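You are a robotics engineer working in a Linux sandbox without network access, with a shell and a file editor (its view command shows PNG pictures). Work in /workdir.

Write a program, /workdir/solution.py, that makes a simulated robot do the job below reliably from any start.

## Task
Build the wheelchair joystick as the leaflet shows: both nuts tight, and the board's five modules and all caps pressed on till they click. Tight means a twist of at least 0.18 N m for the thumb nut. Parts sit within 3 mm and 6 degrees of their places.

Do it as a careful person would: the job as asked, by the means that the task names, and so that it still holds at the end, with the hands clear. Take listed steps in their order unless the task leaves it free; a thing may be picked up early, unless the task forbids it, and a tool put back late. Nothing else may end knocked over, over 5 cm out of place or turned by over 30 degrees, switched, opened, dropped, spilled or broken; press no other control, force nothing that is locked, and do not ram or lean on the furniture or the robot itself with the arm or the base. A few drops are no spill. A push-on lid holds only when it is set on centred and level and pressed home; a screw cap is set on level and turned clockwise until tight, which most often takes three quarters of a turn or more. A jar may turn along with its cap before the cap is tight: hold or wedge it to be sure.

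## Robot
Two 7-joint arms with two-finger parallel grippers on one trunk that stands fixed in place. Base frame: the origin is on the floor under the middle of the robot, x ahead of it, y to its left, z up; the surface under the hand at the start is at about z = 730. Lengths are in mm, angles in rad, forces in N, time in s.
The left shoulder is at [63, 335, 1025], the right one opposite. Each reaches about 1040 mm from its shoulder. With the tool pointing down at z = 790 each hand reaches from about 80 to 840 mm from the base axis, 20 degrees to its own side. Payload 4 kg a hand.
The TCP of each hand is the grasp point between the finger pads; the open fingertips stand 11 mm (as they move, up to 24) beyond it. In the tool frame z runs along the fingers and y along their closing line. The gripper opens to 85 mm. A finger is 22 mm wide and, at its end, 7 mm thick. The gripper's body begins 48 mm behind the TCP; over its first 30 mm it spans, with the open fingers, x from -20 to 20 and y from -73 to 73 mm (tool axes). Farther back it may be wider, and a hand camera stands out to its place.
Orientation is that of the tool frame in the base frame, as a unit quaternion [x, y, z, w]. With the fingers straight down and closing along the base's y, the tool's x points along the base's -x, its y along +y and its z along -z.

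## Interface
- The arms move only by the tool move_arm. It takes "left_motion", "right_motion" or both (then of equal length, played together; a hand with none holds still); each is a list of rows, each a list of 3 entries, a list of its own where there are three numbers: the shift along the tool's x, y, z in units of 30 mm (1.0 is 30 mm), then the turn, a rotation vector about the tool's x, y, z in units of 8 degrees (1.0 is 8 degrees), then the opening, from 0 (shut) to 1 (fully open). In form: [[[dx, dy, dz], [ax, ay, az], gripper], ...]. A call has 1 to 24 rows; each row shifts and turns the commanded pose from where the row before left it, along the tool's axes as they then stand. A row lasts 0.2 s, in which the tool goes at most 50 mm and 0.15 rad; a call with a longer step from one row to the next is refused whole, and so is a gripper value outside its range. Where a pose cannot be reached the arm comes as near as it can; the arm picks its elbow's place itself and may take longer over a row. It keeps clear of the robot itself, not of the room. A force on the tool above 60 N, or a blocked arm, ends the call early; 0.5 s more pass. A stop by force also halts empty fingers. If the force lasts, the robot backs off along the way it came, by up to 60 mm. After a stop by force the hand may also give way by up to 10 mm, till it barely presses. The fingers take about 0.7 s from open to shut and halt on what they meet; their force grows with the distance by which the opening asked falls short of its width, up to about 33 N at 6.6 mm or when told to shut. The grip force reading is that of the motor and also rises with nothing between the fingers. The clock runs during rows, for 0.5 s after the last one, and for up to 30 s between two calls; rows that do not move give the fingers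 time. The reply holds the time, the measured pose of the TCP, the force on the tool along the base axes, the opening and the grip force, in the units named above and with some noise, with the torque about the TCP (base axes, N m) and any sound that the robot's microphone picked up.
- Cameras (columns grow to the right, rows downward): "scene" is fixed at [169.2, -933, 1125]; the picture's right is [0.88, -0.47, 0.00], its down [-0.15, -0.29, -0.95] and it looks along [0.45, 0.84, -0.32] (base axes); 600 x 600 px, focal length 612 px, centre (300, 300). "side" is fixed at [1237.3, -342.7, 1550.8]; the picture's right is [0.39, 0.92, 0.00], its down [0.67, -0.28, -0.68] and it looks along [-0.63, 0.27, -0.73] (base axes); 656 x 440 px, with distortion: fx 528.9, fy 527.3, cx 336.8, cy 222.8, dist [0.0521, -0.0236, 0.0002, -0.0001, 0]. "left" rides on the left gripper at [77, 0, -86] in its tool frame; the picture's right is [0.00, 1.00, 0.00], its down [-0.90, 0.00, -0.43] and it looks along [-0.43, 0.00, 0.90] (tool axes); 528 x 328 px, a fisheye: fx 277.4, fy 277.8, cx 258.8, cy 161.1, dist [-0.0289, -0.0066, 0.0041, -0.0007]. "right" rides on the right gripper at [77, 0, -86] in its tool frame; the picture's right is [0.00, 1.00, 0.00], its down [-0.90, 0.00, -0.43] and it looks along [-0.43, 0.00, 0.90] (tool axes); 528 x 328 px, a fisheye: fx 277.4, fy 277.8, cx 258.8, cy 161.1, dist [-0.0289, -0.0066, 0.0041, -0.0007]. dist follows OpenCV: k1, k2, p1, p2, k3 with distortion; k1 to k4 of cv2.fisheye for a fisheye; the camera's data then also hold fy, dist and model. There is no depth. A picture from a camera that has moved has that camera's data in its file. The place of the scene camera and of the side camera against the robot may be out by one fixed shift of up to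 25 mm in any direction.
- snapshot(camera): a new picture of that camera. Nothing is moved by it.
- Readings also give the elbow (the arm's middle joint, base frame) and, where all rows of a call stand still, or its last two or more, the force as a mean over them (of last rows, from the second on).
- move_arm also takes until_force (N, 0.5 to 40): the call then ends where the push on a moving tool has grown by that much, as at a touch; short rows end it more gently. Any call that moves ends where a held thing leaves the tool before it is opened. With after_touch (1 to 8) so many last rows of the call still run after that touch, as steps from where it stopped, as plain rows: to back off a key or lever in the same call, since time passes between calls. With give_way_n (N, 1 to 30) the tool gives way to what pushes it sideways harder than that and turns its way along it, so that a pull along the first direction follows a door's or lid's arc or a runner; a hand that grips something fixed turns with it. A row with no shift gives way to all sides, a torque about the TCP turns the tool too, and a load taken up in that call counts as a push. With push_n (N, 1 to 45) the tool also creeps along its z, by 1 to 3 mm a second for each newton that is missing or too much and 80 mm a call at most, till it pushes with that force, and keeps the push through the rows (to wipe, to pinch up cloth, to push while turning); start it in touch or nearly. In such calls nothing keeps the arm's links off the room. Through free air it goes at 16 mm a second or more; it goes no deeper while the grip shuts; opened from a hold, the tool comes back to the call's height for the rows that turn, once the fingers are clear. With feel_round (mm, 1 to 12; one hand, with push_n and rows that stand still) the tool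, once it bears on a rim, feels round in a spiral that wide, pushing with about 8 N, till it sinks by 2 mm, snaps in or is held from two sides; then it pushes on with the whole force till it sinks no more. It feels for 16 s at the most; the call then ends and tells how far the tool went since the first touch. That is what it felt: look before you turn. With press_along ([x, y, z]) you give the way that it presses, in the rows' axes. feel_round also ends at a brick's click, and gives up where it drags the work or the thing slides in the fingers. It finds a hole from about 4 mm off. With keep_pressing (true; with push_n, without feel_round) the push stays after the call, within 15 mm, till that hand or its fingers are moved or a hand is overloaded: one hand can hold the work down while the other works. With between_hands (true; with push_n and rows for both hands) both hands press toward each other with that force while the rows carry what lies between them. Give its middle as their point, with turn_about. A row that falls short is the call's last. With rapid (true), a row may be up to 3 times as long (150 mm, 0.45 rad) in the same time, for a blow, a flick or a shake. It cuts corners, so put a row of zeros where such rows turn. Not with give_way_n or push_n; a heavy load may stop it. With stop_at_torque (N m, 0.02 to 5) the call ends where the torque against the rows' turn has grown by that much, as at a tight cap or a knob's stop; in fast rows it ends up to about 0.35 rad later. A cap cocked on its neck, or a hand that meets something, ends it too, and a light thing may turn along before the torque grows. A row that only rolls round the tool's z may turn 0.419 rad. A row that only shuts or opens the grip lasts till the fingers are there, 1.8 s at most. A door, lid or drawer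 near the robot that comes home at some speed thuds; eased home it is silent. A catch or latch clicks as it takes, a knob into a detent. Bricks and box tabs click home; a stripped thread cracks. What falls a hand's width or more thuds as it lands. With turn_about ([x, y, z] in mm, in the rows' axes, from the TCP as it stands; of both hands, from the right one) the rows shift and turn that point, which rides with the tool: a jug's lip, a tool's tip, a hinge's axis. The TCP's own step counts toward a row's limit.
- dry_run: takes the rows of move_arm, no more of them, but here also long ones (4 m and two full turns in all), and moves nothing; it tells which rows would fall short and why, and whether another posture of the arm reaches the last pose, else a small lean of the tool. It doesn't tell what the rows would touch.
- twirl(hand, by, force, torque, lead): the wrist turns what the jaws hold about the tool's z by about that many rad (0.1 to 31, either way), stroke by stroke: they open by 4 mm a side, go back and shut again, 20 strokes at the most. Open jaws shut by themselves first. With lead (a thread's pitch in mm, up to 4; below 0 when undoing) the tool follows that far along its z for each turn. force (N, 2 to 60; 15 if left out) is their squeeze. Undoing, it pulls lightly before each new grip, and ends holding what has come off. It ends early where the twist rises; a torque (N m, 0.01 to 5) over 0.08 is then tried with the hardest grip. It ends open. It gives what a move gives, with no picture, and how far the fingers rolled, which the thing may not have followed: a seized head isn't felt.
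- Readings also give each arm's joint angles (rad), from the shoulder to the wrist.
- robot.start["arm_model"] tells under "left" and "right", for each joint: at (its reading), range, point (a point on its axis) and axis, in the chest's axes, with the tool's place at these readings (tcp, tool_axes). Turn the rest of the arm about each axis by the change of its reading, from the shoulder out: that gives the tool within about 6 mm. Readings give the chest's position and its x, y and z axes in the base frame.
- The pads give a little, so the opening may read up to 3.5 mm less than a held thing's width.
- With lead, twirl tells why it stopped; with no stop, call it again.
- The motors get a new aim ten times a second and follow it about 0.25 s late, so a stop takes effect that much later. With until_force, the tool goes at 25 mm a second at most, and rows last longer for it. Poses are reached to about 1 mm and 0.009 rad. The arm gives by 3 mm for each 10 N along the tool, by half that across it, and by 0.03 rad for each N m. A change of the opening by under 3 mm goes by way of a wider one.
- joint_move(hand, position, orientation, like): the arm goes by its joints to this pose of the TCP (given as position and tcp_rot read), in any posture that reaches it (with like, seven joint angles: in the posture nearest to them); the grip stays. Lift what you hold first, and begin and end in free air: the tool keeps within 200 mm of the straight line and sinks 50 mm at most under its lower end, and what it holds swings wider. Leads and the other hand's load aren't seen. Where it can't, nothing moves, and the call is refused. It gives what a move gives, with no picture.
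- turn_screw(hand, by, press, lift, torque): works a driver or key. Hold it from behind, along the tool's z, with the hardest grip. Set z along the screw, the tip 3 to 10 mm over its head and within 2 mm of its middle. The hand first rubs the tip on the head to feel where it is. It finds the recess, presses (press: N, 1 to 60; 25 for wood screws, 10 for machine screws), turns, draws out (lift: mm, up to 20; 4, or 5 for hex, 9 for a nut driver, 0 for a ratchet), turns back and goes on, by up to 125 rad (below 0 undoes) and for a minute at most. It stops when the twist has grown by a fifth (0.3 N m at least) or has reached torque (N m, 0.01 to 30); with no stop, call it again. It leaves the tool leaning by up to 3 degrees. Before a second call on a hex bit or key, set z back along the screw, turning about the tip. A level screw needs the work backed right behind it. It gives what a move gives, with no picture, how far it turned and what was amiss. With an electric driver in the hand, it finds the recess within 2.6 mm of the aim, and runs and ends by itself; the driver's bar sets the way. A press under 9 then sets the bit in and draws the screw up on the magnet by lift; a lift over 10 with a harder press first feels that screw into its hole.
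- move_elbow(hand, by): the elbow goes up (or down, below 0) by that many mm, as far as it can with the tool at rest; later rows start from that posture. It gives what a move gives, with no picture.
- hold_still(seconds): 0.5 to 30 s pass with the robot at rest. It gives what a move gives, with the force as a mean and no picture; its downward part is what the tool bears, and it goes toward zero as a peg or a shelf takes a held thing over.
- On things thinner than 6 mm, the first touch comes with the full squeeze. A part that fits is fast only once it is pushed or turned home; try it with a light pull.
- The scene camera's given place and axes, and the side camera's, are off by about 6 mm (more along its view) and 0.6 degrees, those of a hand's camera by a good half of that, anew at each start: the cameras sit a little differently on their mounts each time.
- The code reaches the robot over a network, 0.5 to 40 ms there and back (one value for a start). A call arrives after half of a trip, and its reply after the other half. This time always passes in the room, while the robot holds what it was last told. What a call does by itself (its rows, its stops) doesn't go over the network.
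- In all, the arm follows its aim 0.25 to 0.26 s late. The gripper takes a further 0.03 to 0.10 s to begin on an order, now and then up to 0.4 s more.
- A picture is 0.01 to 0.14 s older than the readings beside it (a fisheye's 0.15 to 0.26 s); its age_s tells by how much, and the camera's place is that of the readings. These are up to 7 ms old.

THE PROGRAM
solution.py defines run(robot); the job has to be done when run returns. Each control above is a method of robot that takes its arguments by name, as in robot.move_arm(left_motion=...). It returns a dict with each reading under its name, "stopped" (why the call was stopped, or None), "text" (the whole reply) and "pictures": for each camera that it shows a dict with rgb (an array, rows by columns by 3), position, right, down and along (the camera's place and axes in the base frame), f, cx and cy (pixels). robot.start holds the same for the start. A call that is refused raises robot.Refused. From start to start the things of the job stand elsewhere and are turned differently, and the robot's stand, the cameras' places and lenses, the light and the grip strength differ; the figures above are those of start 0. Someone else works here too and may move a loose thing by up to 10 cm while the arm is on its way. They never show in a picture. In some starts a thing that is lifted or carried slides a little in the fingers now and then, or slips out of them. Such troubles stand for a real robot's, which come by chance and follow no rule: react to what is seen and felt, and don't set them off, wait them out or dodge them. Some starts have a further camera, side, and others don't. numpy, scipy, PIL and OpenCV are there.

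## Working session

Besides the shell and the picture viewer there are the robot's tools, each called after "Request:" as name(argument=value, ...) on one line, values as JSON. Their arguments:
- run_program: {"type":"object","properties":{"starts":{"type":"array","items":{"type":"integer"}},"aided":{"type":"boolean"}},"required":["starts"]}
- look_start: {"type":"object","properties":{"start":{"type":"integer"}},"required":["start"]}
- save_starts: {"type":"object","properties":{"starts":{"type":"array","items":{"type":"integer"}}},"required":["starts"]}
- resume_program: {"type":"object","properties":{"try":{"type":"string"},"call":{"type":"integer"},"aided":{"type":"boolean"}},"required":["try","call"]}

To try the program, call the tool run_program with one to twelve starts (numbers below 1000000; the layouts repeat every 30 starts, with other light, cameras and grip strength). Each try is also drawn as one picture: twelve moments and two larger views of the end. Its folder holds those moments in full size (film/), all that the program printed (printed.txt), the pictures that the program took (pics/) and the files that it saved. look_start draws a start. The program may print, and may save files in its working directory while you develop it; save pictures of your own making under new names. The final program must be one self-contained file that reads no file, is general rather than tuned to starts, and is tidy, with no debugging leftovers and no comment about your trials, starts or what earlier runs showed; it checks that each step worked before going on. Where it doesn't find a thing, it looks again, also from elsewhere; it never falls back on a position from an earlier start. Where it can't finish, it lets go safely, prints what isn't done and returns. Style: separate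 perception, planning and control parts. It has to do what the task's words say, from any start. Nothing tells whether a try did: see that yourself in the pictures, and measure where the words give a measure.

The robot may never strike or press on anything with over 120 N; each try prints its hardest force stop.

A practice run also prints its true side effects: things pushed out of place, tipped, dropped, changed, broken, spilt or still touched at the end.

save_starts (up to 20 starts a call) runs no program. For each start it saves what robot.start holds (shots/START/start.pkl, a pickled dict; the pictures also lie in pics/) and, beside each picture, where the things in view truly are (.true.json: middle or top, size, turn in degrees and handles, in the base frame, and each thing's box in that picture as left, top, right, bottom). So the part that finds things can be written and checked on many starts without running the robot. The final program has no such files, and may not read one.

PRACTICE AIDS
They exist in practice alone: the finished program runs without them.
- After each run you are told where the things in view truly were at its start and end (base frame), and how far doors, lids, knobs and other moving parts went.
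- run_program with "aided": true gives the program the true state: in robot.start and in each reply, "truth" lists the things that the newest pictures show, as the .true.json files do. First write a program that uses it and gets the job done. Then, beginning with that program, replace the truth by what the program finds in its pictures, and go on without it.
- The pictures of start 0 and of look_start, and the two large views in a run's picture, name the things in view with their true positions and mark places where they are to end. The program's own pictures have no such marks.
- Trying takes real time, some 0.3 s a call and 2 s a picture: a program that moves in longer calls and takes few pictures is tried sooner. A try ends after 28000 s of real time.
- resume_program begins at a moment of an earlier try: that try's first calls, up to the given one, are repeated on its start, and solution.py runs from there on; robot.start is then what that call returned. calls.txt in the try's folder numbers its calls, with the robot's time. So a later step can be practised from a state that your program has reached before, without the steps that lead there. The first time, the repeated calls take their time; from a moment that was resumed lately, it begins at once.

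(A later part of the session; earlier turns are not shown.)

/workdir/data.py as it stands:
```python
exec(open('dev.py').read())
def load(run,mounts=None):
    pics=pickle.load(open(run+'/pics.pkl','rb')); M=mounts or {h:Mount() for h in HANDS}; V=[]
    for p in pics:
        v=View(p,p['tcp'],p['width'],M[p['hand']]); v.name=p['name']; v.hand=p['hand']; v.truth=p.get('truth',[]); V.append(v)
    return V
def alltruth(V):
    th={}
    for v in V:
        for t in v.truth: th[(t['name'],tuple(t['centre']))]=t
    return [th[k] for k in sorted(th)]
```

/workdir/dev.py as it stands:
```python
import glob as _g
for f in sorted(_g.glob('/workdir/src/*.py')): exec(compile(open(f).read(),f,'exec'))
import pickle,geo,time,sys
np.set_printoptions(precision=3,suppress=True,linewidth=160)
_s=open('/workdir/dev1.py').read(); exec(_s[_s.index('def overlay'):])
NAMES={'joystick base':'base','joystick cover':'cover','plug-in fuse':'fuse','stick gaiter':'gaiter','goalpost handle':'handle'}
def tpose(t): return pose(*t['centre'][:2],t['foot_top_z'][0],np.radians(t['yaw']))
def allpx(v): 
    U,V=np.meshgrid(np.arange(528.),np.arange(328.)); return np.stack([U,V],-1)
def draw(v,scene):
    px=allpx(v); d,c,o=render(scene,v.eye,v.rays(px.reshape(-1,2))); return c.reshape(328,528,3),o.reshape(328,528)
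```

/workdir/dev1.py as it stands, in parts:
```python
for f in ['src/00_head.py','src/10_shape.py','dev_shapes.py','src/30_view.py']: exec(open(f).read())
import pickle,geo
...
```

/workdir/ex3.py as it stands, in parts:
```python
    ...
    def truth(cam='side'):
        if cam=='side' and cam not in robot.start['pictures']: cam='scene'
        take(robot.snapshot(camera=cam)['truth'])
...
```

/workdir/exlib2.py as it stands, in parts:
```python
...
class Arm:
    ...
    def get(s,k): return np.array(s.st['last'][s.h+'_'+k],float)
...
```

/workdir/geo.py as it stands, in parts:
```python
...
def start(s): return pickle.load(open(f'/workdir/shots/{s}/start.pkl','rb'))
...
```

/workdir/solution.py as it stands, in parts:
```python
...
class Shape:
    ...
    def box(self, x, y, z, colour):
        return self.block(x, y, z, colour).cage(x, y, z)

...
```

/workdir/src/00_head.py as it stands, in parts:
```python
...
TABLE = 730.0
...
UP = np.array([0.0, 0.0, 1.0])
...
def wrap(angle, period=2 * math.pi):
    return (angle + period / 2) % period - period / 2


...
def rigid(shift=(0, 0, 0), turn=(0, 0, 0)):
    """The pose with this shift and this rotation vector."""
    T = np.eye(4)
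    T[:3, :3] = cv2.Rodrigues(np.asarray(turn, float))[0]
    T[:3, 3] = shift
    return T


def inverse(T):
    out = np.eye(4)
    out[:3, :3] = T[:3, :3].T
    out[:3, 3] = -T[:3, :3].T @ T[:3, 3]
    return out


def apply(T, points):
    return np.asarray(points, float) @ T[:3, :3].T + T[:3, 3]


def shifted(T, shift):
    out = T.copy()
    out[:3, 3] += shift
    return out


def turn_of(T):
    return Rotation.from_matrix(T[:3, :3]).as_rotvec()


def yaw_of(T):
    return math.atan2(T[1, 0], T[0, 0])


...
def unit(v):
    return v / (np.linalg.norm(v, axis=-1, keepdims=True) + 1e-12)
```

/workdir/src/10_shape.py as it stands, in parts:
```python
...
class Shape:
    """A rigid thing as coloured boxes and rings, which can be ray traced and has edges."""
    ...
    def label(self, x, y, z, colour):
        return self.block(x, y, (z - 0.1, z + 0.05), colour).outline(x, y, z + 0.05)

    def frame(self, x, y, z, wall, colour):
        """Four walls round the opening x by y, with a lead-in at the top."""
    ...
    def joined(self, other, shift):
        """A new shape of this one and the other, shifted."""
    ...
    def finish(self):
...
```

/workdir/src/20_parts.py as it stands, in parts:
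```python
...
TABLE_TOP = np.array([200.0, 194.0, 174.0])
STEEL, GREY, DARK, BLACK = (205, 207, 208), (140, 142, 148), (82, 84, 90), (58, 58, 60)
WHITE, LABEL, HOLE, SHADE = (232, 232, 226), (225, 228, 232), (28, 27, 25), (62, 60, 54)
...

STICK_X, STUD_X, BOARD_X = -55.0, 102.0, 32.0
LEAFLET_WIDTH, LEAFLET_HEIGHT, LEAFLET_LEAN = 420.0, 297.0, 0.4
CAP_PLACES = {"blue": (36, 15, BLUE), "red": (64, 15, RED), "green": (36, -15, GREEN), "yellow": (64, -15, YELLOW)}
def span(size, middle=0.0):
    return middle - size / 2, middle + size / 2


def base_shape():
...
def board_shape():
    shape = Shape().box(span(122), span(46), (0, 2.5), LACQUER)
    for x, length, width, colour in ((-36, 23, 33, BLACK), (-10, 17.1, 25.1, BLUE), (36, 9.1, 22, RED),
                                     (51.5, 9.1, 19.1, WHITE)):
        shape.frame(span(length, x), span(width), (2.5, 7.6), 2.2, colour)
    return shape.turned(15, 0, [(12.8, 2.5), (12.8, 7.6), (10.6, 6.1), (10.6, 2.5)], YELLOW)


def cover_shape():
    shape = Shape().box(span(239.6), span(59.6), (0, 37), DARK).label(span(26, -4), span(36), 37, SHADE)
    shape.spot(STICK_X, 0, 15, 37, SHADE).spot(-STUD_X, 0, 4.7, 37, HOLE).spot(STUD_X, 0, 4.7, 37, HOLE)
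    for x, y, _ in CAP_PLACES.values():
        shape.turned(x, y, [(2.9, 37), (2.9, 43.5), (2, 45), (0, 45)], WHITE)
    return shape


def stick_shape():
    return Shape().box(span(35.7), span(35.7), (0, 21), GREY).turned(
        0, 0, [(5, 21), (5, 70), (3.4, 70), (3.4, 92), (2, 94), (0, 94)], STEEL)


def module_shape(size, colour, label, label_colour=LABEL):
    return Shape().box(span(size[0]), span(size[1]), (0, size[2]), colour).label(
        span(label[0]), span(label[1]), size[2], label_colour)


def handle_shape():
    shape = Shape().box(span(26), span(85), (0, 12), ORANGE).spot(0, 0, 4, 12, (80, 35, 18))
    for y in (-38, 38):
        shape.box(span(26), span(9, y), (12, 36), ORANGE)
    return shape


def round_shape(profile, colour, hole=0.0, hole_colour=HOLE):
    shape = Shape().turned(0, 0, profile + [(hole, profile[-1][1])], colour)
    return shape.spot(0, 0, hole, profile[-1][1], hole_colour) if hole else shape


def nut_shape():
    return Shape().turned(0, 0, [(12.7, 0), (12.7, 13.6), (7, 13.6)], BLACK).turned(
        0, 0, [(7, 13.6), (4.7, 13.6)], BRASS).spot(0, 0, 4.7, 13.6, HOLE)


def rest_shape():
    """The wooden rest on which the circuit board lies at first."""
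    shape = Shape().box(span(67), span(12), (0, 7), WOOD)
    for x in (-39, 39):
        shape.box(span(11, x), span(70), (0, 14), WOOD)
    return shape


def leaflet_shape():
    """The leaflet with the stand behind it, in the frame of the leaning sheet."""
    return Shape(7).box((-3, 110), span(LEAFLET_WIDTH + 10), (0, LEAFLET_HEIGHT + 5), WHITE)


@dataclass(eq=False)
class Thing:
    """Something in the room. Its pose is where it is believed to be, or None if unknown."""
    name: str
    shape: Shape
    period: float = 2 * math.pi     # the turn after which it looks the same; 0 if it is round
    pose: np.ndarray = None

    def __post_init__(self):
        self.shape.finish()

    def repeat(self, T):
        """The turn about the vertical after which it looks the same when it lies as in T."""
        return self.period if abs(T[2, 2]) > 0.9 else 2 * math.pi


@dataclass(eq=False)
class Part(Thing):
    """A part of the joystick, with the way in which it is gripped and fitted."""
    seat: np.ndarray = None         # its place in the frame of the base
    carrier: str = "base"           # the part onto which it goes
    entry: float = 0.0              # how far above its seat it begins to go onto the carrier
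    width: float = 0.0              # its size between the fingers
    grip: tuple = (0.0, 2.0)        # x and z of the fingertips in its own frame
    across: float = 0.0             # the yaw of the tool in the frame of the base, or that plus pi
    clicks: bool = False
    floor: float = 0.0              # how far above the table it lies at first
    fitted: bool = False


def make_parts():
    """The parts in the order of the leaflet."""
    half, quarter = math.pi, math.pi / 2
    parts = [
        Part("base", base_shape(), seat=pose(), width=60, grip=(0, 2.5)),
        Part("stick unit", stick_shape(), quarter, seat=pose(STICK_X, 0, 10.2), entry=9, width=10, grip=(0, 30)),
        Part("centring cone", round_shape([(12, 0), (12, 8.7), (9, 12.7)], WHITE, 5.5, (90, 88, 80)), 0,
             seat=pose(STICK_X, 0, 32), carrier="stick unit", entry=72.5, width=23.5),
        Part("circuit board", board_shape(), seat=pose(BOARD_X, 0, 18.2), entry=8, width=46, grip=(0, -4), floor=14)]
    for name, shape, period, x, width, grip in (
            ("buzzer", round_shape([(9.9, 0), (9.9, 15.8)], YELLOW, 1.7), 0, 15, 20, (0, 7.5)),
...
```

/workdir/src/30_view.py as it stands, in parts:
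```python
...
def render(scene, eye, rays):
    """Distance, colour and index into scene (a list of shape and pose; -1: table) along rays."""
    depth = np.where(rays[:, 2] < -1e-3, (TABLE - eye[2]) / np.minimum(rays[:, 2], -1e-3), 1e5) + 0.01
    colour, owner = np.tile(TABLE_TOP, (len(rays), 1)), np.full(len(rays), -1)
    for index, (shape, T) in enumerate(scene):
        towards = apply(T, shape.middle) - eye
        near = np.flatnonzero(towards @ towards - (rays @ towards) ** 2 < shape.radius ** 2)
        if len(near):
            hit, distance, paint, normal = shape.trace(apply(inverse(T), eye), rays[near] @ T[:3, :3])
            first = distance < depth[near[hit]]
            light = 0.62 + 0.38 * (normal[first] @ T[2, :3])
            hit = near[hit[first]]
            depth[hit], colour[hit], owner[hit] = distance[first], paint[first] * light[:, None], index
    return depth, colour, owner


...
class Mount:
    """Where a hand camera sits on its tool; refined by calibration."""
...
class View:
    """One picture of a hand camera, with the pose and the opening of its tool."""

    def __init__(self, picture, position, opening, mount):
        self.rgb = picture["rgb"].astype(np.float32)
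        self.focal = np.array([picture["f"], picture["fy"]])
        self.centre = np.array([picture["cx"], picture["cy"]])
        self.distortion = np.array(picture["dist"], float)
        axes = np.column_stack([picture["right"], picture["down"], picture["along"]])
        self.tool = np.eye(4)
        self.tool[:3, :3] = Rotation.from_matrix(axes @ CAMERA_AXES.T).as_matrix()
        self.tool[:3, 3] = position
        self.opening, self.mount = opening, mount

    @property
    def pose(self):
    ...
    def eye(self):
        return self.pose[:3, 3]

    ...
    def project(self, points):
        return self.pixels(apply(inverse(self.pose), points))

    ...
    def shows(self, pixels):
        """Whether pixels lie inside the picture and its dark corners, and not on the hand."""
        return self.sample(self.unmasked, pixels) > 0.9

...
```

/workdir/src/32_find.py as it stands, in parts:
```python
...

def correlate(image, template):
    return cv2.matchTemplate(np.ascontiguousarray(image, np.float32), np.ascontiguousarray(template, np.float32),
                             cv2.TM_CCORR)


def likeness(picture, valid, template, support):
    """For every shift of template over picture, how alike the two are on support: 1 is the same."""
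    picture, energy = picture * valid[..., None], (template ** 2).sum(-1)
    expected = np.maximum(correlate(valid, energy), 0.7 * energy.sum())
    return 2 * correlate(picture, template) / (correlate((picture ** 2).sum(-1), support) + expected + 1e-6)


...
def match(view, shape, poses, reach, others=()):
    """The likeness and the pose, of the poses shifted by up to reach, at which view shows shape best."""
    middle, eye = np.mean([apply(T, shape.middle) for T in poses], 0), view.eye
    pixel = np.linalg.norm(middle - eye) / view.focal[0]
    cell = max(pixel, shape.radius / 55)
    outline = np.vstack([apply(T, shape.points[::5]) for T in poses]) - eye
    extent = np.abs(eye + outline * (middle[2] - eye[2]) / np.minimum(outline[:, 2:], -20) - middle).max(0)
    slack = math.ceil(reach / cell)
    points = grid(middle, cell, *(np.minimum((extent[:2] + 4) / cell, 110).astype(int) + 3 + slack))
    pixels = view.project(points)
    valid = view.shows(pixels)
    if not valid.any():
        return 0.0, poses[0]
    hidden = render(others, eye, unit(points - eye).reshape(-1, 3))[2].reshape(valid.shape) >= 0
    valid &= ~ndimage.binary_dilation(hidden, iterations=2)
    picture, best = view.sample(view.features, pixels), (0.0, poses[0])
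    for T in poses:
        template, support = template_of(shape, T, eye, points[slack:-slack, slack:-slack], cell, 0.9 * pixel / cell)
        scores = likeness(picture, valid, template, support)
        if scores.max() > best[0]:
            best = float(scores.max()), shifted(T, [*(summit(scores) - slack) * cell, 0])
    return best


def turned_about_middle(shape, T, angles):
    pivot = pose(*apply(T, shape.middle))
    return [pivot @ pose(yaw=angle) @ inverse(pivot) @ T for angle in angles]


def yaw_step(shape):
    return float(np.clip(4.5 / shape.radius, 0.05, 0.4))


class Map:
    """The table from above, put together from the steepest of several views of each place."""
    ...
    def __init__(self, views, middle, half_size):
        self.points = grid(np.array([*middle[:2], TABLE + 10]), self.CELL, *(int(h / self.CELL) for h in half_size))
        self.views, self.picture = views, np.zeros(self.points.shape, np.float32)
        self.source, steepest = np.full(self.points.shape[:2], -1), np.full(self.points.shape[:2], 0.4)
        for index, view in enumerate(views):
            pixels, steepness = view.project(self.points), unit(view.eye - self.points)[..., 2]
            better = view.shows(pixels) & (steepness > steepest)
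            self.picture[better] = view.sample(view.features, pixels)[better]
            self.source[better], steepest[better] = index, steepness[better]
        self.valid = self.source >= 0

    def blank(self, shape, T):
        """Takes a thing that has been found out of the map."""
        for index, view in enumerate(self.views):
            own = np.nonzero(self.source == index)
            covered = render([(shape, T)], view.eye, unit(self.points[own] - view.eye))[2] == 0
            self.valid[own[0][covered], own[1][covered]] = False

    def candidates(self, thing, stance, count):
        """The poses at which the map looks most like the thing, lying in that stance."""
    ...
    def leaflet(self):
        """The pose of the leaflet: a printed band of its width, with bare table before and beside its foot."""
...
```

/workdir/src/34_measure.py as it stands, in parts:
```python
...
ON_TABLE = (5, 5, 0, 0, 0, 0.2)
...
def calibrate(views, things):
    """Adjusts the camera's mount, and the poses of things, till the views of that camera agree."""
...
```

```bash
cd /workdir && grep -vE 'tight|stroke|pull' runs/011_start131/printed.txt | cut -c1-230 | sed -n 1,60p; grep -E 'grip' runs/011_start*1/printed.txt | awk '{print $3,$4, $(NF-2)}' | sort | awk '{k=$1" "$2; a[k]=a[k]" "$3} END{for(k in a) print k, a[k]}'
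```

```text
stick unit t 0.0
   grip stick unit z 54.7 F [-0.5 -0.5  0.4] M [0.   0.01 0.01] w 9.7 |  []
   want 64.6 err [1.6 2.4]
   touch z 73.9 F [0.  0.5 1.4] M [ 0.03  0.   -0.01] w 9.7 | stopped in row 7 (left hand): the force on the tool changed  []
   seek z 64.9 F [-0.2  0.3  1.1] M [-0.04 -0.04  0.  ] w 9.7 | stopped in row 2 (left hand): it sank and bears again, or is ['the left tool went since the first touch: [-2.8, -1.8, -9.0]']
   err [-1.2  0.8] [0.2 0.3 0.2]
   open z 64.9 F [-0.4 -0.2 -0.1] M [ 0.02  0.02 -0.02] w 15.4 |  []
   up z 164.2 F [ 0.  -1.2 -0.8] M [-0.01 -0.01  0.01] w 15.4 |  []
   -> stick unit [-55.6   1.7  10. ] 90 tilt 0 base [443.0, 77.0, 760.0] 10.0 stick 0
centring cone t 34.5
   grip centring cone z 26.8 F [ 0.5 -0.2  0.8] M [-0.01 -0.02 -0.01] w 23.6 |  []
   want 57.6 err [2.  2.6]
   coarse z 106.9 F [-1.3  0.   0.4] M [0.01 0.02 0.  ] w 23.6 | stopped in row 9 (right hand): the force on the tool changed []
   seek z 59.3 F [0.3 1.4 0.3] M [ 0.   -0.02  0.01] w 23.6 | stopped in row 2 (right hand): it sank and bears again, or i ['the right tool went since the first touch: [-3.2, -0.9, 0.4]']
   err [-1.7  1.5] [0.  1.1 0.8]
   open z 59.2 F [ 0.2 -0.1 -0.8] M [ 0.01  0.03 -0.02] w 30.0 |  []
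   up z 158.7 F [0.8 0.3 0.2] M [ 0.02 -0.03 -0.01] w 30.0 |  []
   -> centring cone [-55.6   1.7  32. ] 179 tilt 0 base [443.0, 77.0, 760.0] 10.0 stick 0
circuit board t 67.5
   grip circuit board z 33.3 F [-0.5  0.2  0.3] M [ 0.    0.03 -0.02] w 46.1 |  []
   want 37.1 err [1.  2.7]
   touch z 44.6 F [ 0.  -0.9  0.1] M [ 0.   -0.03  0.02] w 46.1 | stopped in row 9 (left hand): the force on the tool changed  []
   seek z 37.2 F [-0.4 -1.5  0.5] M [-0.03  0.02 -0.01] w 46.1 | stopped in row 2 (left hand): it sank and bears again, or is ['the left tool went since the first touch: [0.1, -1.1, -7.1]']
   err [1.4 0.7] [ 0.1 -0.4  0.3]
   open z 37.2 F [ 0.1 -0.5  0.4] M [ 0.02 -0.01  0.01] w 52.1 |  []
   up z 137.1 F [-0.2 -0.2  0. ] M [-0.03  0.    0.04] w 52.1 |  []
   -> circuit board [32.7  1.3 18. ] 0 tilt 0 base [443.0, 77.0, 760.0] 10.0 stick 0
buzzer t 92.8
   grip buzzer z 33.8 F [-0.2  0.4  0.3] M [ 0.01 -0.01  0.03] w 20.1 |  []
   want 54.0 err [2.6 2.3]
   touch z 58.1 F [ 0.  -0.8  0.6] M [-0.04 -0.01 -0.01] w 20.1 | stopped in row 9 (left hand): the force on the tool changed  []
   seek z 54.6 F [ 0.4 -0.8  0.3] M [-0.03  0.03  0.02] w 20.1 | stopped in row 2 (left hand): it sank and bears again, or is ['the left tool went since the first touch: [-0.1, -0.4, -0.7]', 'heard: snap']
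   err [1.9 0.5] [-0.3 -0.1 -0.1]
   push 4 z 54.6 F [-0.7 -0.3  4.2] M [-0.02  0.03 -0.02] w 20.1 |  []
   push 6 z 54.6 F [-2.4  0.9  5.8] M [-0.03  0.01  0.02] w 20.1 |  []
   push 8 z 54.6 F [-0.9  0.2  7.9] M [0.   0.06 0.06] w 20.1 |  []
   push 10 z 54.6 F [-2.5  0.1 10.2] M [0.   0.05 0.01] w 20.1 |  []
   push 12 z 54.6 F [-2.7  1.3 11.6] M [ 0.04  0.05 -0.02] w 20.1 |  []
   push 15 z 54.6 F [-3.5  1.6 14.3] M [0.04 0.05 0.  ] w 20.1 |  []
   push 20 z 54.5 F [-4.3  2.5 18.8] M [ 0.09  0.16 -0.02] w 20.1 |  []
   open z 54.5 F [-0.3 -0.7  0.3] M [-0.02 -0.02 -0.02] w 26.5 |  []
SHORT [-0.8  2.  10.5]
   up z 144.0 F [-0.8 -0.5  0.6] M [ 0.02  0.02 -0.01] w 26.5 |  []
   -> buzzer [47.8  0.7 21. ] 0 tilt 0 base [443.0, 77.0, 760.0] 10.0 stick 0
plug-in fuse t 127.9
   grip plug-in fuse z 35.4 F [ 1.  -0.8  0.1] M [ 0.    0.   -0.02] w 20.8 |  []
   want 55.8 err [2.3 2.2]
   touch z 59.2 F [-0.9 -1.2 -1.6] M [-0.09  0.03  0.01] w 20.8 | stopped in row 10 (left hand): the force on the tool changed []
   seek z 56.3 F [-0.4 -0.7  0.4] M [-0.07  0.04  0.03] w 20.8 | stopped in row 2 (left hand): it sank and bears again, or is ['the left tool went since the first touch: [-0.6, -0.5, -0.6]', 'heard: snap']
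   err [1.1 0.4] [-0.4  0.1  0.2]
   push 4 z 56.2 F [-1.9 -0.3  4.1] M [0.01 0.06 0.  ] w 20.8 |  []
   push 6 z 56.2 F [-1.6  1.1  5.6] M [ 0.    0.05 -0.04] w 20.8 |  []
   push 8 z 56.2 F [-3.2  0.2  6.4] M [0.   0.11 0.03] w 20.8 |  []
   push 10 z 56.2 F [-3.3  0.9  9.8] M [0.03 0.11 0.  ] w 20.8 |  []
   push 12 z 56.2 F [-4.5  1.  11.3] M [0.03 0.1  0.  ] w 20.8 |  []
   push 15 z 56.2 F [-5.1  1.9 15.1] M [ 0.07  0.17 -0.01] w 20.8 |  []
   push 20 z 56.2 F [-4.9  3.4 18.9] M [ 0.06  0.15 -0.02] w 20.8 |  []
   open z 56.2 F [-0.1  0.5  0.5] M [-0.01  0.01 -0.02] w 27.0 |  []
SHORT [-0.4 -0.1  9.7]
   up z 146.5 F [ 0.5 -0.1  0.5] M [-0.02 -0.04  0.  ] w 27.0 |  []
joystick base  60.1
runs/011_start131/printed.txt:left_gripper_width: 66.5  
joystick cover  59.9 60.0 60.0
goalpost handle  25.8 26.1 26.2
display z  0.2
stick unit  10.0 10.0 10.2 9.7 9.8 9.9
relay z  23.8 23.9 24.0 24.1 24.2
handle cap  19.6 19.8 20.0 20.0 20.2
stick gaiter  36.2 36.2 36.4
't', 'left_position',  'pictures']) 'pictures']) 'pictures'])
gaiter ring  54.0 54.0 54.1
runs/011_start71/printed.txt:right_gripper_width: 25.5  
runs/011_start131/printed.txt:left_grip_force: 0.0  
thumb nut  25.0 25.0 25.2
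buzzer z  19.7 20.1 20.1
runs/011_start131/printed.txt:right_grip_force: 36.9  
key cap  17.5 17.6 17.7 17.7 17.7 17.8 17.9 18.1
circuit board  45.9 46.1 46.2
centring cone  23.5 23.5 23.6
radio module  17.9 17.9 18.0 18.1 18.2 18.2
plug-in fuse  20.7 20.7 20.8
runs/011_start71/printed.txt:left_grip_force: 0.0  
runs/011_start131/printed.txt:right_gripper_width: 25.5  
runs/011_start71/printed.txt:right_gripper_width: 7.0  
runs/011_start71/printed.txt:right_grip_force: 40.9  
runs/011_start71/printed.txt:right_grip_force: 39.5  
runs/011_start71/printed.txt:left_gripper_width: 66.6   
runs/011_start71/printed.txt:left_grip_force: 0.1  
```

```bash
cd /workdir && grep -E 'tight|stroke (0|1|2[0-9]) ' runs/011_start131/printed.txt | cut -c1-150 | head -52; grep -h -B1 -A1 'joints allow' runs/011_start131/printed.txt | cut -c1-200 | tail -4; grep -vE 'tight|stroke|pull' runs/011_start131/printed.txt | cut -c1-200 | grep -A70 '^blue' | grep -v 'open\|up z'
```

```text
   stroke 0 z 75.5 F [ 0.9 -3.1 -0.5] M [-0.01  0.    0.02] w 25.5 |  []
   stroke 1 z 75.6 F [ 0.  -0.8 -0.9] M [ 0.04  0.04 -0.03] w 25.2 |  []
   stroke 20 z 75.0 F [-1.  -3.1  0.4] M [-0.07  0.06 -0.03] w 25.5 |  []
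   stroke 21 z 75.8 F [-1.7  2.   0.4] M [ 0.    0.   -0.13] w 25.1 | stopped in row 4 (right hand): the torque grew by the amount []
   tight 0.038 z 74.9 F [-2.7  1.6  0. ] M [-0.05 -0.08  0.13] w 25.5 |  []
   tight 0.078 z 74.9 F [-2.6  1.8  0.9] M [-0.11 -0.16  0.17] w 25.5 |  []
   tight 0.116 z 74.9 F [-3.9  0.8  1.4] M [-0.15 -0.13  0.1 ] w 25.5 |  []
   tight 0.154 z 74.8 F [-3.3  0.2  0.2] M [-0.11 -0.09  0.12] w 25.5 |  []
   tight 0.192 z 74.8 F [-3.2  0.6  2.1] M [-0.05  0.1   0.28] w 25.5 |  []
   tight 0.234 z 74.8 F [-2.6  1.8 -0.2] M [0.06 0.21 0.15] w 25.5 |  []
   tight 0.271 z 74.8 F [-3.3  0.6  1.7] M [-0.01  0.02  0.3 ] w 25.5 |  []
   tight 0.310 z 74.8 F [-4.2  1.   0.6] M [-0.1  -0.03  0.28] w 25.9 |  []
   tight 0.351 z 74.8 F [-4.   1.2  0.7] M [-0.15 -0.03  0.22] w 25.9 |  []
   tight 0.396 z 74.8 F [-2.2  1.8 -0.7] M [0.07 0.06 0.11] w 25.9 |  []
   tight 0.436 z 74.9 F [-4.2  0.8  0.2] M [0.01 0.08 0.08] w 25.9 |  []
   tight 0.474 z 74.9 F [-3.3  2.4 -0.4] M [-0.05 -0.03  0.15] w 25.9 |  []
   tight 0.522 z 74.8 F [-2.5  2.1 -0.8] M [ 0.2   0.1  -0.04] w 25.5 |  []
   tight 0.559 z 74.8 F [-3.3  2.4 -0.1] M [0.   0.04 0.07] w 25.5 |  []
   tight 0.604 z 74.8 F [-1.7  1.5 -0.2] M [-0.08 -0.06 -0.04] w 25.3 |  []
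   tight 0.637 z 74.8 F [-2.3  1.6  0. ] M [0.17 0.09 0.06] w 25.3 |  []
   tight 0.674 z 74.8 F [-2.7  2.3 -0.6] M [-0.06  0.05  0.23] w 25.3 |  []
   tight 0.709 z 74.8 F [-3.5  2.2  0.3] M [-0.03  0.03  0.34] w 25.3 |  []
   tight 0.747 z 74.8 F [-1.4  2.8 -0.7] M [0.06 0.05 0.35] w 25.6 |  []
   tight 0.790 z 74.8 F [-3.   2.   0.9] M [0.22 0.12 0.31] w 25.6 |  []
   tight 0.832 z 74.9 F [-2.   3.4 -0.6] M [-0.05  0.07  0.29] w 25.6 |  []
   tight 0.868 z 74.8 F [ 0.4  0.5 -0.2] M [ 0.07 -0.04  0.36] w 25.6 |  []
   tight 0.919 z 74.8 F [ 1.2 -1.2  1.1] M [-0.02  0.03  0.15] w 26.0 |  []
   tight 0.959 z 74.8 F [ 0.7 -0.9 -0.4] M [-0.03  0.    0.29] w 26.0 |  []
   tight 0.999 z 74.8 F [ 0.7 -1.1  0.5] M [0.13 0.01 0.06] w 26.0 |  []
   tight 1.039 z 74.8 F [2.7 1.6 0.4] M [-0.01 -0.06  0.19] w 26.0 |  []
   tight 1.075 z 74.7 F [-0.4 -0.6  0.1] M [ 0.14 -0.05  0.11] w 26.0 |  []
   tight -5.162 z 74.7 F [ 0.5 -1.  -0.4] M [-0.03  0.09 -0.09] w 25.7 |  []
   tight -5.118 z 74.8 F [-0.9 -1.3  0.2] M [ 0.1   0.05 -0.06] w 25.7 |  []
   tight -5.080 z 74.8 F [ 0.  -1.5 -1. ] M [ 0.1   0.01 -0.02] w 25.1 |  []
   tight -5.046 z 74.9 F [ 0.7  0.3 -1.5] M [-0.14 -0.03  0.14] w 25.1 |  []
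   tight -5.010 z 74.9 F [ 0.6  0.2 -0.9] M [-0.17  0.06  0.21] w 25.1 |  []
   tight -4.970 z 75.0 F [-0.2  1.1 -2.8] M [-0.07 -0.01  0.27] w 25.1 |  []
   tight -4.932 z 75.0 F [-1.4  1.6 -0.5] M [0.1  0.03 0.4 ] w 25.8 |  []
   tight -4.891 z 75.0 F [-0.3  1.7 -2.3] M [-0.1   0.01  0.36] w 25.8 |  []
   tight -4.851 z 75.1 F [ 0.   0.1 -2.7] M [ 0.13 -0.14  0.26] w 25.8 |  []
   tight -4.812 z 75.2 F [ 0.6  0.8 -3.3] M [ 0.11 -0.13  0.18] w 25.9 |  []
   tight -4.771 z 75.2 F [-3.3 -0.7 -0.9] M [ 0.11 -0.02  0.22] w 25.9 |  []
   tight -4.726 z 75.1 F [-0.9  1.1 -3.2] M [-0.11  0.05  0.2 ] w 25.9 |  []
   tight -4.689 z 75.2 F [-0.5 -0.9 -0.1] M [-0.04  0.06  0.14] w 25.9 |  []
   tight -4.647 z 75.2 F [ 0.  -0.8  0.3] M [-0.01  0.02  0.16] w 25.9 |  []
   tight -4.605 z 75.3 F [ 0.3  0.2 -2.6] M [ 0.13 -0.09  0.05] w 25.4 |  []
   tight -4.564 z 75.5 F [-0.4  0.  -2.3] M [-0.05  0.01  0.1 ] w 25.4 |  []
   tight -4.526 z 75.6 F [-0.5 -0.6 -0.9] M [-0.18  0.15 -0.07] w 25.0 |  []
   tight -4.483 z 75.6 F [-1.  -0.4  1.3] M [-0.03 -0.04  0.06] w 25.0 |  []
--
right_elbow: [248.3, -133.9, 1344.1]
right joints allow a turn about the tool's z of: [4.014, -3.84]
chest position: [-0.1, -0.1, 1024.7]
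blue t 466.5
not in truth
   grip key cap z 26.2 F [-0.8 -0.5  0.7] M [ 0.03 -0.02  0.04] w 18.1 |  []
   want 74.5 err [3.  2.1]
   touch z 81.2 F [ 0.2 -0.5  0.4] M [-0.04  0.01 -0.04] w 18.1 | stopped in row 8 (right hand): the force on the tool changed []
   seek z 74.5 F [1.4 0.1 0.5] M [ 0.   -0.01 -0.01] w 18.1 | stopped in row 2 (right hand): it sank and bears again, or i ['the right tool went since the first touch: [-2.4, -4.1, -6.6]', 'heard: sna
   err [ 1.2 -0.5] [-0.1 -0.1  0.1]
   push 4 z 74.5 F [ 0.2 -1.   3.7] M [-0.06  0.    0.03] w 18.1 |  []
   push 6 z 74.4 F [-1.1 -2.2  7.3] M [-0.05  0.   -0.01] w 18.1 |  []
   push 8 z 74.4 F [-2.5 -3.   9. ] M [-0.1   0.05  0.  ] w 18.1 |  []
   push 10 z 74.4 F [-1.  -2.6  9.9] M [-0.07  0.06 -0.01] w 18.1 |  []
   push 12 z 74.4 F [-2.7 -2.9 12.3] M [-0.1   0.09 -0.01] w 18.1 |  []
   push 15 z 74.4 F [-3.5 -4.5 14.8] M [-0.13  0.11  0.02] w 18.1 |  []
   push 20 z 74.4 F [-4.7 -6.2 18.9] M [-0.18  0.18 -0.04] w 18.1 |  []
SHORT [ 0.5 -0.4 13. ]
green t 505.4
not in truth
   grip key cap z 26.1 F [-0.5  0.   0.6] M [ 0.03 -0.01 -0.03] w 17.7 |  []
   want 74.5 err [2.5 1.9]
   touch z 81.2 F [ 0.6 -0.3  0.4] M [ 0.02 -0.03 -0.04] w 17.7 | stopped in row 7 (right hand): the force on the tool changed []
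   seek z 75.3 F [0.2 0.7 1.5] M [0.01 0.04 0.  ] w 17.7 | stopped in row 2 (right hand): it sank and bears again, or i ['the right tool went since the first touch: [-2.9, -2.0, -5.3]']
   err [ 0.7 -1.2] [0.2 0.2 0.1]
   push 4 z 75.3 F [-0.5 -0.6  4.6] M [-0.01  0.02  0.04] w 17.7 |  []
   push 6 z 75.2 F [-1.  -1.8  5.4] M [-0.03  0.02  0.  ] w 17.7 |  []
   push 8 z 75.1 F [-2.3 -2.3  8.3] M [0.01 0.01 0.01] w 17.7 |  []
   push 10 z 75.0 F [-2.1 -3.3 10.3] M [0.03 0.09 0.06] w 17.7 |  []
   push 12 z 74.3 F [-3.4 -3.2 11.4] M [0.16 0.12 0.02] w 17.7 |  ['heard: snap']
   hold z 74.3 F [-2.3 -2.9 10.8] M [ 0.16  0.14 -0.04] w 17.7 |  []
SHORT [ 1.5 -4.1  6.5]
stick gaiter t 540.7
   grip stick gaiter z 26.2 F [0.3 0.3 2.5] M [ 0.04  0.05 -0.05] w 36.4 |  []
   want 71.0 err [2.7 2.1]
   coarse z 104.9 F [ 0.3 -1.2 -0.1] M [-0.01  0.   -0.03] w 36.4 | stopped in row 9 (right hand): the force on the tool changed []
   seek z 74.1 F [ 0.4  0.1 -0.4] M [ 0.   -0.01 -0.02] w 36.4 | stopped in row 2 (right hand): it sank and bears again, or i ['the right tool went since the first touch: [-0.2, -0.4, -30.6]']
   err [1.5 1.2] [ 0.2 -0.4 -0.1]
   seek z 74.3 F [-8.8 -1.4  8. ] M [-0.11  0.19  0.04] w 36.4 |  ['the right tool went since the first touch: [0.9, 2.3, -0.1]']
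   err [2.5 3.6] [ 0.1 -0.7 -0.3]
SHORT [-6.4  2.   0.5]
   seek z 73.9 F [-2.9 -6.4 10.9] M [-0.05  0.02  0.09] w 36.4 |  ['the right tool went since the first touch: [-6.1, -3.1, -0.2]']
   err [-3.5  0.6] [ 0.  -0.3  1.5]
   push 4 z 73.7 F [-0.9 -3.5  5.1] M [ 0.02 -0.01 -0.01] w 36.4 |  []
   push 8 z 73.7 F [ 0.5 -2.5  7.7] M [-0.03  0.02  0.01] w 36.4 |  []
   -> stick gaiter [-56.4   1.8  48. ] 178 tilt 0 base [442.0, 78.0, 760.0] 9.0 stick 0
gaiter ring t 602.0
   grip gaiter ring z 23.0 F [-0.2  0.2 -0.2] M [0.   0.02 0.03] w 54.0 |  []
   want 73.0 err [2.1 2.6]
   coarse z 83.9 F [ 0.1 -0.1  0.2] M [ 0.03 -0.01  0.02] w 54.0 |  []
   touch z 76.9 F [-0.1 -0.4  0.5] M [ 0.01 -0.01 -0.01] w 54.0 | stopped in row 8 (right hand): the force on the tool changed []
SHORT [-0.1 -2.1  3.7]
   seek z 73.2 F [-2.7  0.9  7. ] M [-0.13  0.02 -0.08] w 54.0 |  ['the right tool went since the first touch: [-0.7, 1.8, -0.7]']
   err [0.9 3.9] [ 0.1  0.1 -1.8]
   push 4 z 73.2 F [-1.9  1.9  4.7] M [-0.11 -0.01 -0.01] w 54.0 |  []
   push 8 z 73.2 F [-1.7  1.6  6.6] M [-0.13  0.    0.02] w 54.0 |  []
   push 12 z 73.1 F [-2.4 -0.8 12.1] M [-0.15  0.06 -0.03] w 54.0 |  []
   push 16 z 73.0 F [-2.7 -2.  14.5] M [-0.07  0.06  0.03] w 54.0 |  []
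SHORT [1.3 1.8 9.8]
   -> gaiter ring [-54.1   3.5  51. ] 1 tilt 0 base [442.0, 78.0, 760.0] 9.0 stick 3
goalpost handle t 648.9
   grip goalpost handle z 27.7 F [-0.8 -0.3 -0.1] M [-0.01 -0.02 -0.01] w 26.1 |  []
   want 107.6 err [1.2 2.3]
   coarse z 132.6 F [ 0.1  0.3 -0.4] M [-0.02  0.    0.02] w 26.1 | stopped in row 3 (right hand): the force on the tool changed []
SHORT [-1.5  5.8 22.6]
   seek z 110.0 F [-2.3 -2.5  5.5] M [-0.04  0.09 -0.03] w 26.1 |  ['the right tool went since the first touch: [5.1, -0.4, 1.1]']
```

```bash
cd /workdir && cat > t10.py <<'E'
exec(open('data.py').read())
for s in range(0,30,3):
    d=geo.start(s); print(s,d['chest position'],d['left_position'],d['right_position'],d['left_tcp_rot'],d['right_tcp_rot'],np.round(d['left_joint angles'],1),set(t['foot_top_z'][0] for t in geo.truth(s)))
print(d['text'][-900:])
E
python3 t10.py; cat runs/011_start71/calls.txt | head -5 | cut -c1-300; grep -h "left the tool" -r runs/*/printed.txt | head -3 | cut -c1-400
```

```text
0 [-0.0, -0.0, 1024.8] [459.7, 7.7, 972.4] [563.6, -406.0, 989.3] [0.0, 1.0, 0.0, 0.0] [0.0, 1.0, 0.0, 0.0] [ 0.5  0.6 -0.3  1.4  0.2  1.2  2.3] {744.0, 730.0}
3 [0.2, -0.1, 1024.7] [453.6, 74.5, 1035.8] [474.6, -345.2, 1004.4] [0.0, 1.0, 0.0, 0.0] [0.001, 1.0, 0.0, 0.0] [ 0.4  0.4 -0.3  1.4  0.1  1.4  2.5] {744.0, 730.0}
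6 [0.1, -0.0, 1024.9] [537.4, 78.7, 987.5] [462.5, -393.5, 1073.8] [0.0, 1.0, 0.0, 0.0] [0.0, 1.0, 0.0, 0.001] [ 0.3  0.6 -0.4  1.2  0.2  1.3  2.5] {744.0, 730.0}
9 [0.1, 0.2, 1024.7] [443.3, 121.4, 1044.0] [489.3, -236.5, 1013.5] [0.0, 1.0, 0.0, 0.0] [0.001, 1.0, 0.0, 0.001] [ 0.2  0.4 -0.5  1.5  0.2  1.4  2.5] {744.0, 730.0}
12 [0.0, -0.1, 1025.0] [455.9, 59.2, 997.0] [523.1, -427.2, 1004.7] [0.0, 1.0, 0.0, 0.0] [0.0, 1.0, 0.0, 0.0] [ 0.4  0.5 -0.3  1.4  0.2  1.3  2.4] {744.0, 730.0}
15 [-0.1, -0.0, 1024.7] [452.6, 82.6, 1054.2] [501.4, -376.5, 1003.7] [0.0, 1.0, 0.0, 0.0] [0.0, 1.0, 0.0, 0.0] [ 0.3  0.4 -0.4  1.4  0.1  1.4  2.5] {744.0, 730.0}
18 [0.0, -0.1, 1024.6] [450.4, 92.2, 1078.3] [486.9, -241.3, 983.9] [0.0, 1.0, 0.0, 0.0] [0.001, 1.0, 0.0, 0.001] [ 0.3  0.4 -0.4  1.3  0.1  1.5  2.5] {744.0, 730.0}
21 [0.1, 0.1, 1024.9] [502.7, 206.3, 1009.6] [507.0, -196.0, 975.2] [0.0, 1.0, 0.0, 0.0] [0.0, 1.0, 0.0, 0.0] [-0.3  0.6 -1.   1.5  0.5  1.4  2.5] {744.0, 730.0}
24 [-0.1, -0.1, 1024.9] [504.8, 201.2, 1039.6] [462.7, -285.3, 1049.2] [0.0, 1.0, 0.0, 0.0] [0.001, 1.0, 0.0, 0.0] [-0.2  0.5 -0.7  1.4  0.3  1.4  2.6] {744.0, 730.0}
27 [-0.1, -0.2, 1024.9] [505.9, 198.4, 1039.4] [490.6, -234.1, 1056.7] [0.0, 1.0, 0.0, 0.0] [0.001, 1.0, 0.0, 0.001] [-0.3  0.5 -0.9  1.4  0.4  1.4  2.5] {744.0, 730.0}
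t: 0.0
left_position: [505.9, 198.4, 1039.4]
left_tcp_rot: [0.0, 1.0, 0.0, 0.0]
left_wrist_force: [-0.5, -0.1, -0.5]
left_wrist_torque: [0.0, 0.0, -0.01]
left_gripper_width: 85.5
left_grip_force: 0.0
left_joint angles: [-0.255, 0.531, -0.909, 1.377, 0.415, 1.431, 2.499]
left_elbow: [260.1, 389.3, 1388.9]
right_position: [490.6, -234.1, 1056.7]
right_tcp_rot: [0.001, 1.0, 0.0, 0.001]
right_wrist_force: [-0.6, 0.1, 0.2]
right_wrist_torque: [0.01, -0.02, -0.03]
right_gripper_width: 84.8
right_grip_force: 0.0
right_joint angles: [-0.436, 0.52, -1.086, 1.412, 0.457, 1.477, 2.508]
right_elbow: [242.2, -423.4, 1392.7]
chest position: [-0.1, -0.2, 1024.9]
chest axes: [[1.0, -0.0004, 0.0], [0.0004, 1.0, 0.0], [0.0, 0.0, 1.0]]
1 4.0 s move_arm
2 10.0 s move_arm
3 12.7 s move_arm
4 12.7 s snapshot
5 14.6 s move_arm
STOP stopped in row 17 (right hand): the held thing left the tool; the commanded pose is now the measured one
```

```bash
cd /workdir && python3 - <<'E'
s=open('src/20_parts.py').read()
a=s.index('STEEL, GREY'); b=s.index('STICK_X, STUD_X')
s=s[:a]+'''STEEL, GREY, DARK, BLACK = (222, 225, 227), (146, 148, 151), (95, 97, 100), (70, 71, 71)
WHITE, LABEL, HOLE, SHADE = (242, 244, 240), (225, 225, 228), (28, 25, 18), (45, 45, 40)
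RED, ORANGE, YELLOW, BRASS = (196, 74, 70), (238, 135, 68), (242, 215, 82), (230, 198, 108)
GREEN, LACQUER, LIGHT_GREEN = (78, 172, 104), (83, 129, 96), (165, 210, 182)
BLUE, WOOD = (84, 116, 186), (196, 152, 108)

'''+s[b:]
a=s.index('@dataclass(eq=False)\nclass Thing')
s=s[:a]+'''@dataclass(eq=False)
class Thing:
    """Something on the table. Its pose is where it is believed to be, or None if that is unknown."""
    name: str
    shape: Shape
    period: float = 2 * math.pi     # the turn after which it looks the same; 0 if it is round
    floors: tuple = (0.0,)          # the heights above the table at which it may lie
    pose: np.ndarray = None
    last_place: np.ndarray = None

    def __post_init__(self):
        self.shape.finish()

    def repeat(self, T):
        """The turn about the vertical after which it looks the same when it lies as in T."""
        return self.period if abs(T[2, 2]) > 0.9 else 2 * math.pi

    def equivalents(self, T):
        """The poses that come to the same as T."""
        return [T @ pose(yaw=yaw) for yaw in np.arange(0, 6.28, self.period or math.pi / 12)]

    def lose(self):
        self.last_place, self.pose = self.last_place if self.pose is None else self.pose[:3, 3], None


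@dataclass(eq=False)
class Part(Thing):
    """A part of the joystick, with the way in which it is gripped and fitted."""
    seat: np.ndarray = None         # its place in the frame of the base
    carrier: str = None             # the part that guides it, if that is not the base
    width: float = 0.0              # its size between the fingers
    grip: tuple = (0.0, 2.0)        # x and z of the fingertips in its own frame
    across: float = 0.0             # the yaw of the tool in its own frame, or that plus pi
    clicks: bool = False
    thread: float = 0.0             # how far it is screwed down
    fitted: bool = False


def make_parts():
    """The parts in the order of the leaflet."""
    half, quarter, on_stick = math.pi, math.pi / 2, dict(carrier="stick unit")
    parts = [
        Part("base", base_shape(), seat=pose(), width=60, grip=(0, 2.5)),
        Part("stick unit", stick_shape(), quarter, seat=pose(STICK_X, 0, 10.2), width=10, grip=(0, 30)),
        Part("centring cone", round_shape([(12, 0), (12, 8.7), (9, 12.7)], WHITE, 5.5, (90, 89, 86)), 0,
             seat=pose(STICK_X, 0, 31.8), width=23.6, **on_stick),
        Part("circuit board", board_shape(), floors=(14, 0), seat=pose(BOARD_X, 0, 18.2), width=46, grip=(0, -4))]
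    for name, shape, period, x, width, grip in (
            ("buzzer", round_shape([(9.9, 0), (9.9, 15.8)], YELLOW, 1.7), 0, 15, 20, (0, 7.5)),
            ("fuse", module_shape((7.7, 20.6, 19), RED, (4.8, 12.7)), half, 36, 20.8, (0, 8)),
            ("radio module", module_shape((7.7, 17.7, 20.7), WHITE, (4.8, 11)), half, 51.5, 18, (3, 8)),
            ("display", module_shape((21.8, 31.8, 28), BLACK, (11.7, 24.6), LIGHT_GREEN), half, -36, 32, (0, 12)),
            ("relay", module_shape((15.8, 23.7, 18.7), BLUE, (9.8, 14.4)), half, -10, 24, (0, 8))):
        parts.append(Part(name, shape, period, seat=pose(BOARD_X + x, 0, 21.1), carrier="circuit board",
                          width=width, grip=grip, clicks=True))
    parts.append(Part("cover", cover_shape(), seat=pose(0, 0, 10.4), width=60, grip=(5, 17)))
    for name, x in (("first thumb nut", STUD_X), ("second thumb nut", -STUD_X)):
        parts.append(Part(name, nut_shape(), 0, seat=pose(x, 0, 47.5), width=25.3, thread=8))
    for name, (x, y, colour) in CAP_PLACES.items():
        parts.append(Part(name + " cap", round_shape([(8.9, 0), (8.9, 12), (7.5, 14)], colour), 0,
                          seat=pose(x, y, 48.5), carrier="cover", width=17.8, clicks=True))
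    return parts + [
        Part("gaiter", round_shape([(24, 0), (24, 3), (18, 3), (8.5, 31)], BLACK, 5.7, (10, 10, 10)), 0,
             seat=pose(STICK_X, 0, 47.6), width=36.2, grip=(0, 4.5), **on_stick),
        Part("gaiter ring", Shape().turned(0, 0, [(27, 0), (27, 11), (20, 11), (20, 0)], WHITE), 0,
             seat=pose(STICK_X, 0, 50.7), width=54, **on_stick),
        Part("handle", handle_shape(), half, seat=pose(STICK_X, 0, 80.6), width=26, across=quarter, **on_stick),
        Part("handle cap", round_shape([(9.8, 0), (9.8, 15.7), (8.3, 18)], BLACK), 0, seat=pose(STICK_X, 0, 93.3),
             width=20, grip=(0, 4), clicks=True, **on_stick)]


class Scene:
    """What is believed about the things on the table. Fitted parts belong to the shape of the base."""

    def __init__(self):
        self.parts = make_parts()
        self.base, self.bare_base = self.parts[0], self.parts[0].shape
        self.rest = Thing("board rest", rest_shape(), math.pi)
        self.leaflet = Thing("leaflet", leaflet_shape())
        self.area = None            # a polygon inside which there is known to be table

    def part(self, name):
        return next(part for part in self.parts if part.name == name)

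    def loose(self):
        return [part for part in self.parts if not part.fitted]

    def shapes(self, *but):
        """The shape and the pose of all that is known to be there."""
        return [(thing.shape, thing.pose) for thing in (*self.loose(), self.rest, self.leaflet)
                if thing.pose is not None and thing not in but]

    def assembly(self, but):
        """The base and what is fitted to it, piece by piece."""
        return [(self.bare_base, self.base.pose)] + [
            (part.shape, self.base.pose @ part.seat) for part in self.parts if part.fitted and part is not but]

    def attach(self, part):
        part.fitted, part.pose = True, None
        self.base.shape = self.base.shape.joined(part.shape, part.seat[:3, 3])


def finger_tip(opening):
    """How far the fingertips stand beyond the TCP; their links swing on an arc."""
    return math.sqrt(57.15 ** 2 - (opening / 2 - 4.9) ** 2) - 32.4


@lru_cache(maxsize=None)
def hand_shape(opening, margin=0.0):
    """The fingers, their links and the palm in the tool frame, grown by margin."""
    shape, half, tip = Shape(4), opening / 2, finger_tip(opening)
    pieces = [(11, half, half + 7.5, tip - 14, tip), (11, half, half + 12, tip - 37, tip - 14),
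              (14, half + 8, half + 22, tip - 46, tip - 32), (20, half - 2, half + 20, tip - 52, tip - 37),
              (14, half + 8, half + 32, tip - 58, tip - 42), (20, 0, half / 2 + 40, -95, -52)]
    for depth, inner, outer, back, front in pieces:
        for side in (-1, 1):
            shape.box(span(2 * (depth + margin)), sorted((side * (inner - margin), side * (outer + margin))),
                      (back - margin, front + margin), BLACK)
    return shape.finish()


@lru_cache(maxsize=None)
def wrist_shape():
    """What lies behind the palm in the tool frame: the camera, the gripper's body and the wrist."""
    return Shape(8).box((20, 100), span(44), (-125, -70), BLACK).turned(
        0, 0, [(44, -78), (44, -160), (50, -160), (50, -260), (60, -260), (60, -360)], BLACK).finish()
'''
open('src/20_parts.py','w').write(s)

s=open('src/30_view.py').read()
s=s.replace("0.62 + 0.38 *","0.6 + 0.4 *")
s=s.replace('''    """One picture of a hand camera, with the pose and the opening of its tool."""

    def __init__(self, picture, position, opening, mount):''','''    """One picture of a hand camera, with the pose and the opening of its tool, and what that carries."""

    def __init__(self, picture, position, opening, mount, load=()):''')
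s=s.replace('''        self.opening, self.mount = opening, mount
''','''        self.opening, self.mount = opening, mount
        self.carried = [(shape, self.tool @ hold) for shape, hold in load]
''')
open('src/30_view.py','w').write(s)

s=open('src/32_find.py').read()
s=s.replace('''def likeness(picture, valid, template, support):''','''def likeness(picture, valid, template, support, least=0.7):''')
s=s.replace("0.7 * energy.sum())","least * energy.sum())")
s=s.replace("hidden = render(others, eye,","hidden = render([*others, *view.carried], eye,")
s=s.replace("scores = likeness(picture, valid, template, support)\n        if","scores = likeness(picture, valid, template, support, 0.3 if shape.radius > 100 else 0.6)\n        if")
s=s.replace('''        self.valid = self.source >= 0

    def blank(self, shape, T):
        """Takes a thing that has been found out of the map."""
        for index, view in enumerate(self.views):
            own = np.nonzero(self.source == index)
            covered = render([(shape, T)], view.eye, unit(self.points[own] - view.eye))[2] == 0
''','''        self.valid = self.source >= 0

    def blank(self, shapes):
        """Takes things that are known out of the map."""
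        for index, view in enumerate(self.views):
            own = np.nonzero(self.source == index)
            covered = render([*shapes, *view.carried], view.eye, unit(self.points[own] - view.eye))[2] >= 0
''')
s+='''

def steepest_views(views, point, count):
    seen = [view for view in views if view.shows(view.project(point[None]))[0]]
    return sorted(seen, key=lambda view: unit(point - view.eye)[2])[:count]


def examine(views, thing, T, others):
    """The likeness and the pose of a thing near the rough pose T, from the two best of the views."""
    repeat, step = thing.repeat(T), yaw_step(thing.shape)
    angles = [flip + turn for flip in ((0, math.pi) if repeat > 4 else (0,))
              for turn in ((-step, 0, step) if repeat else (0,))]
    poses = turned_about_middle(thing.shape, T, angles)
    matches = [match(view, thing.shape, poses, 8 + 0.25 * thing.shape.radius, others)
               for view in steepest_views(views, apply(T, thing.shape.middle), 2)]
    return max(matches, key=lambda found: found[0], default=(0.0, T))


def search(table, scene, wanted):
    """Gives poses to those of the wanted things that the map shows: the large ones first, then the rest."""
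    wanted = sorted(wanted, key=lambda thing: -thing.shape.radius)
    small = [thing for thing in wanted if thing.shape.radius < 40]
    for group in [[thing] for thing in wanted if thing not in small] + [small] * bool(small):
        known = scene.shapes()
        table.blank(known)
        places, guesses = [], {}
        for row, thing in enumerate(group):
            for T in (T for floor in thing.floors for T in table.candidates(thing, pose(z=floor), 4)):
                score, T = examine(table.views, thing, T, known)
                middle = apply(T, thing.shape.middle)[:2]
                column = next((i for i, place in enumerate(places) if math.dist(place, middle) < 15), len(places))
                places += [middle] * (column == len(places))
                if score > guesses.get((row, column), (SEEN,))[0]:
                    guesses[row, column] = score, T
        scores = np.zeros((len(group), len(places)))
        for key, (score, _) in guesses.items():
            scores[key] = score - SEEN + 0.05
        for row, column in zip(*linear_sum_assignment(scores, maximize=True)):
            if (row, column) in guesses:
                group[row].pose = guesses[row, column][1]
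'''
s=s.replace('''def correlate(image''','''SEEN = 0.78     # the likeness from which a thing counts as seen


def correlate(image''',1)
open('src/32_find.py','w').write(s)

s=open('src/34_measure.py').read()
s+='''

def locate(view, scene, thing):
    """Measures a thing near where it is believed to be; None if it is not there."""
    shape, others, step = thing.shape, scene.shapes(thing), yaw_step(thing.shape)
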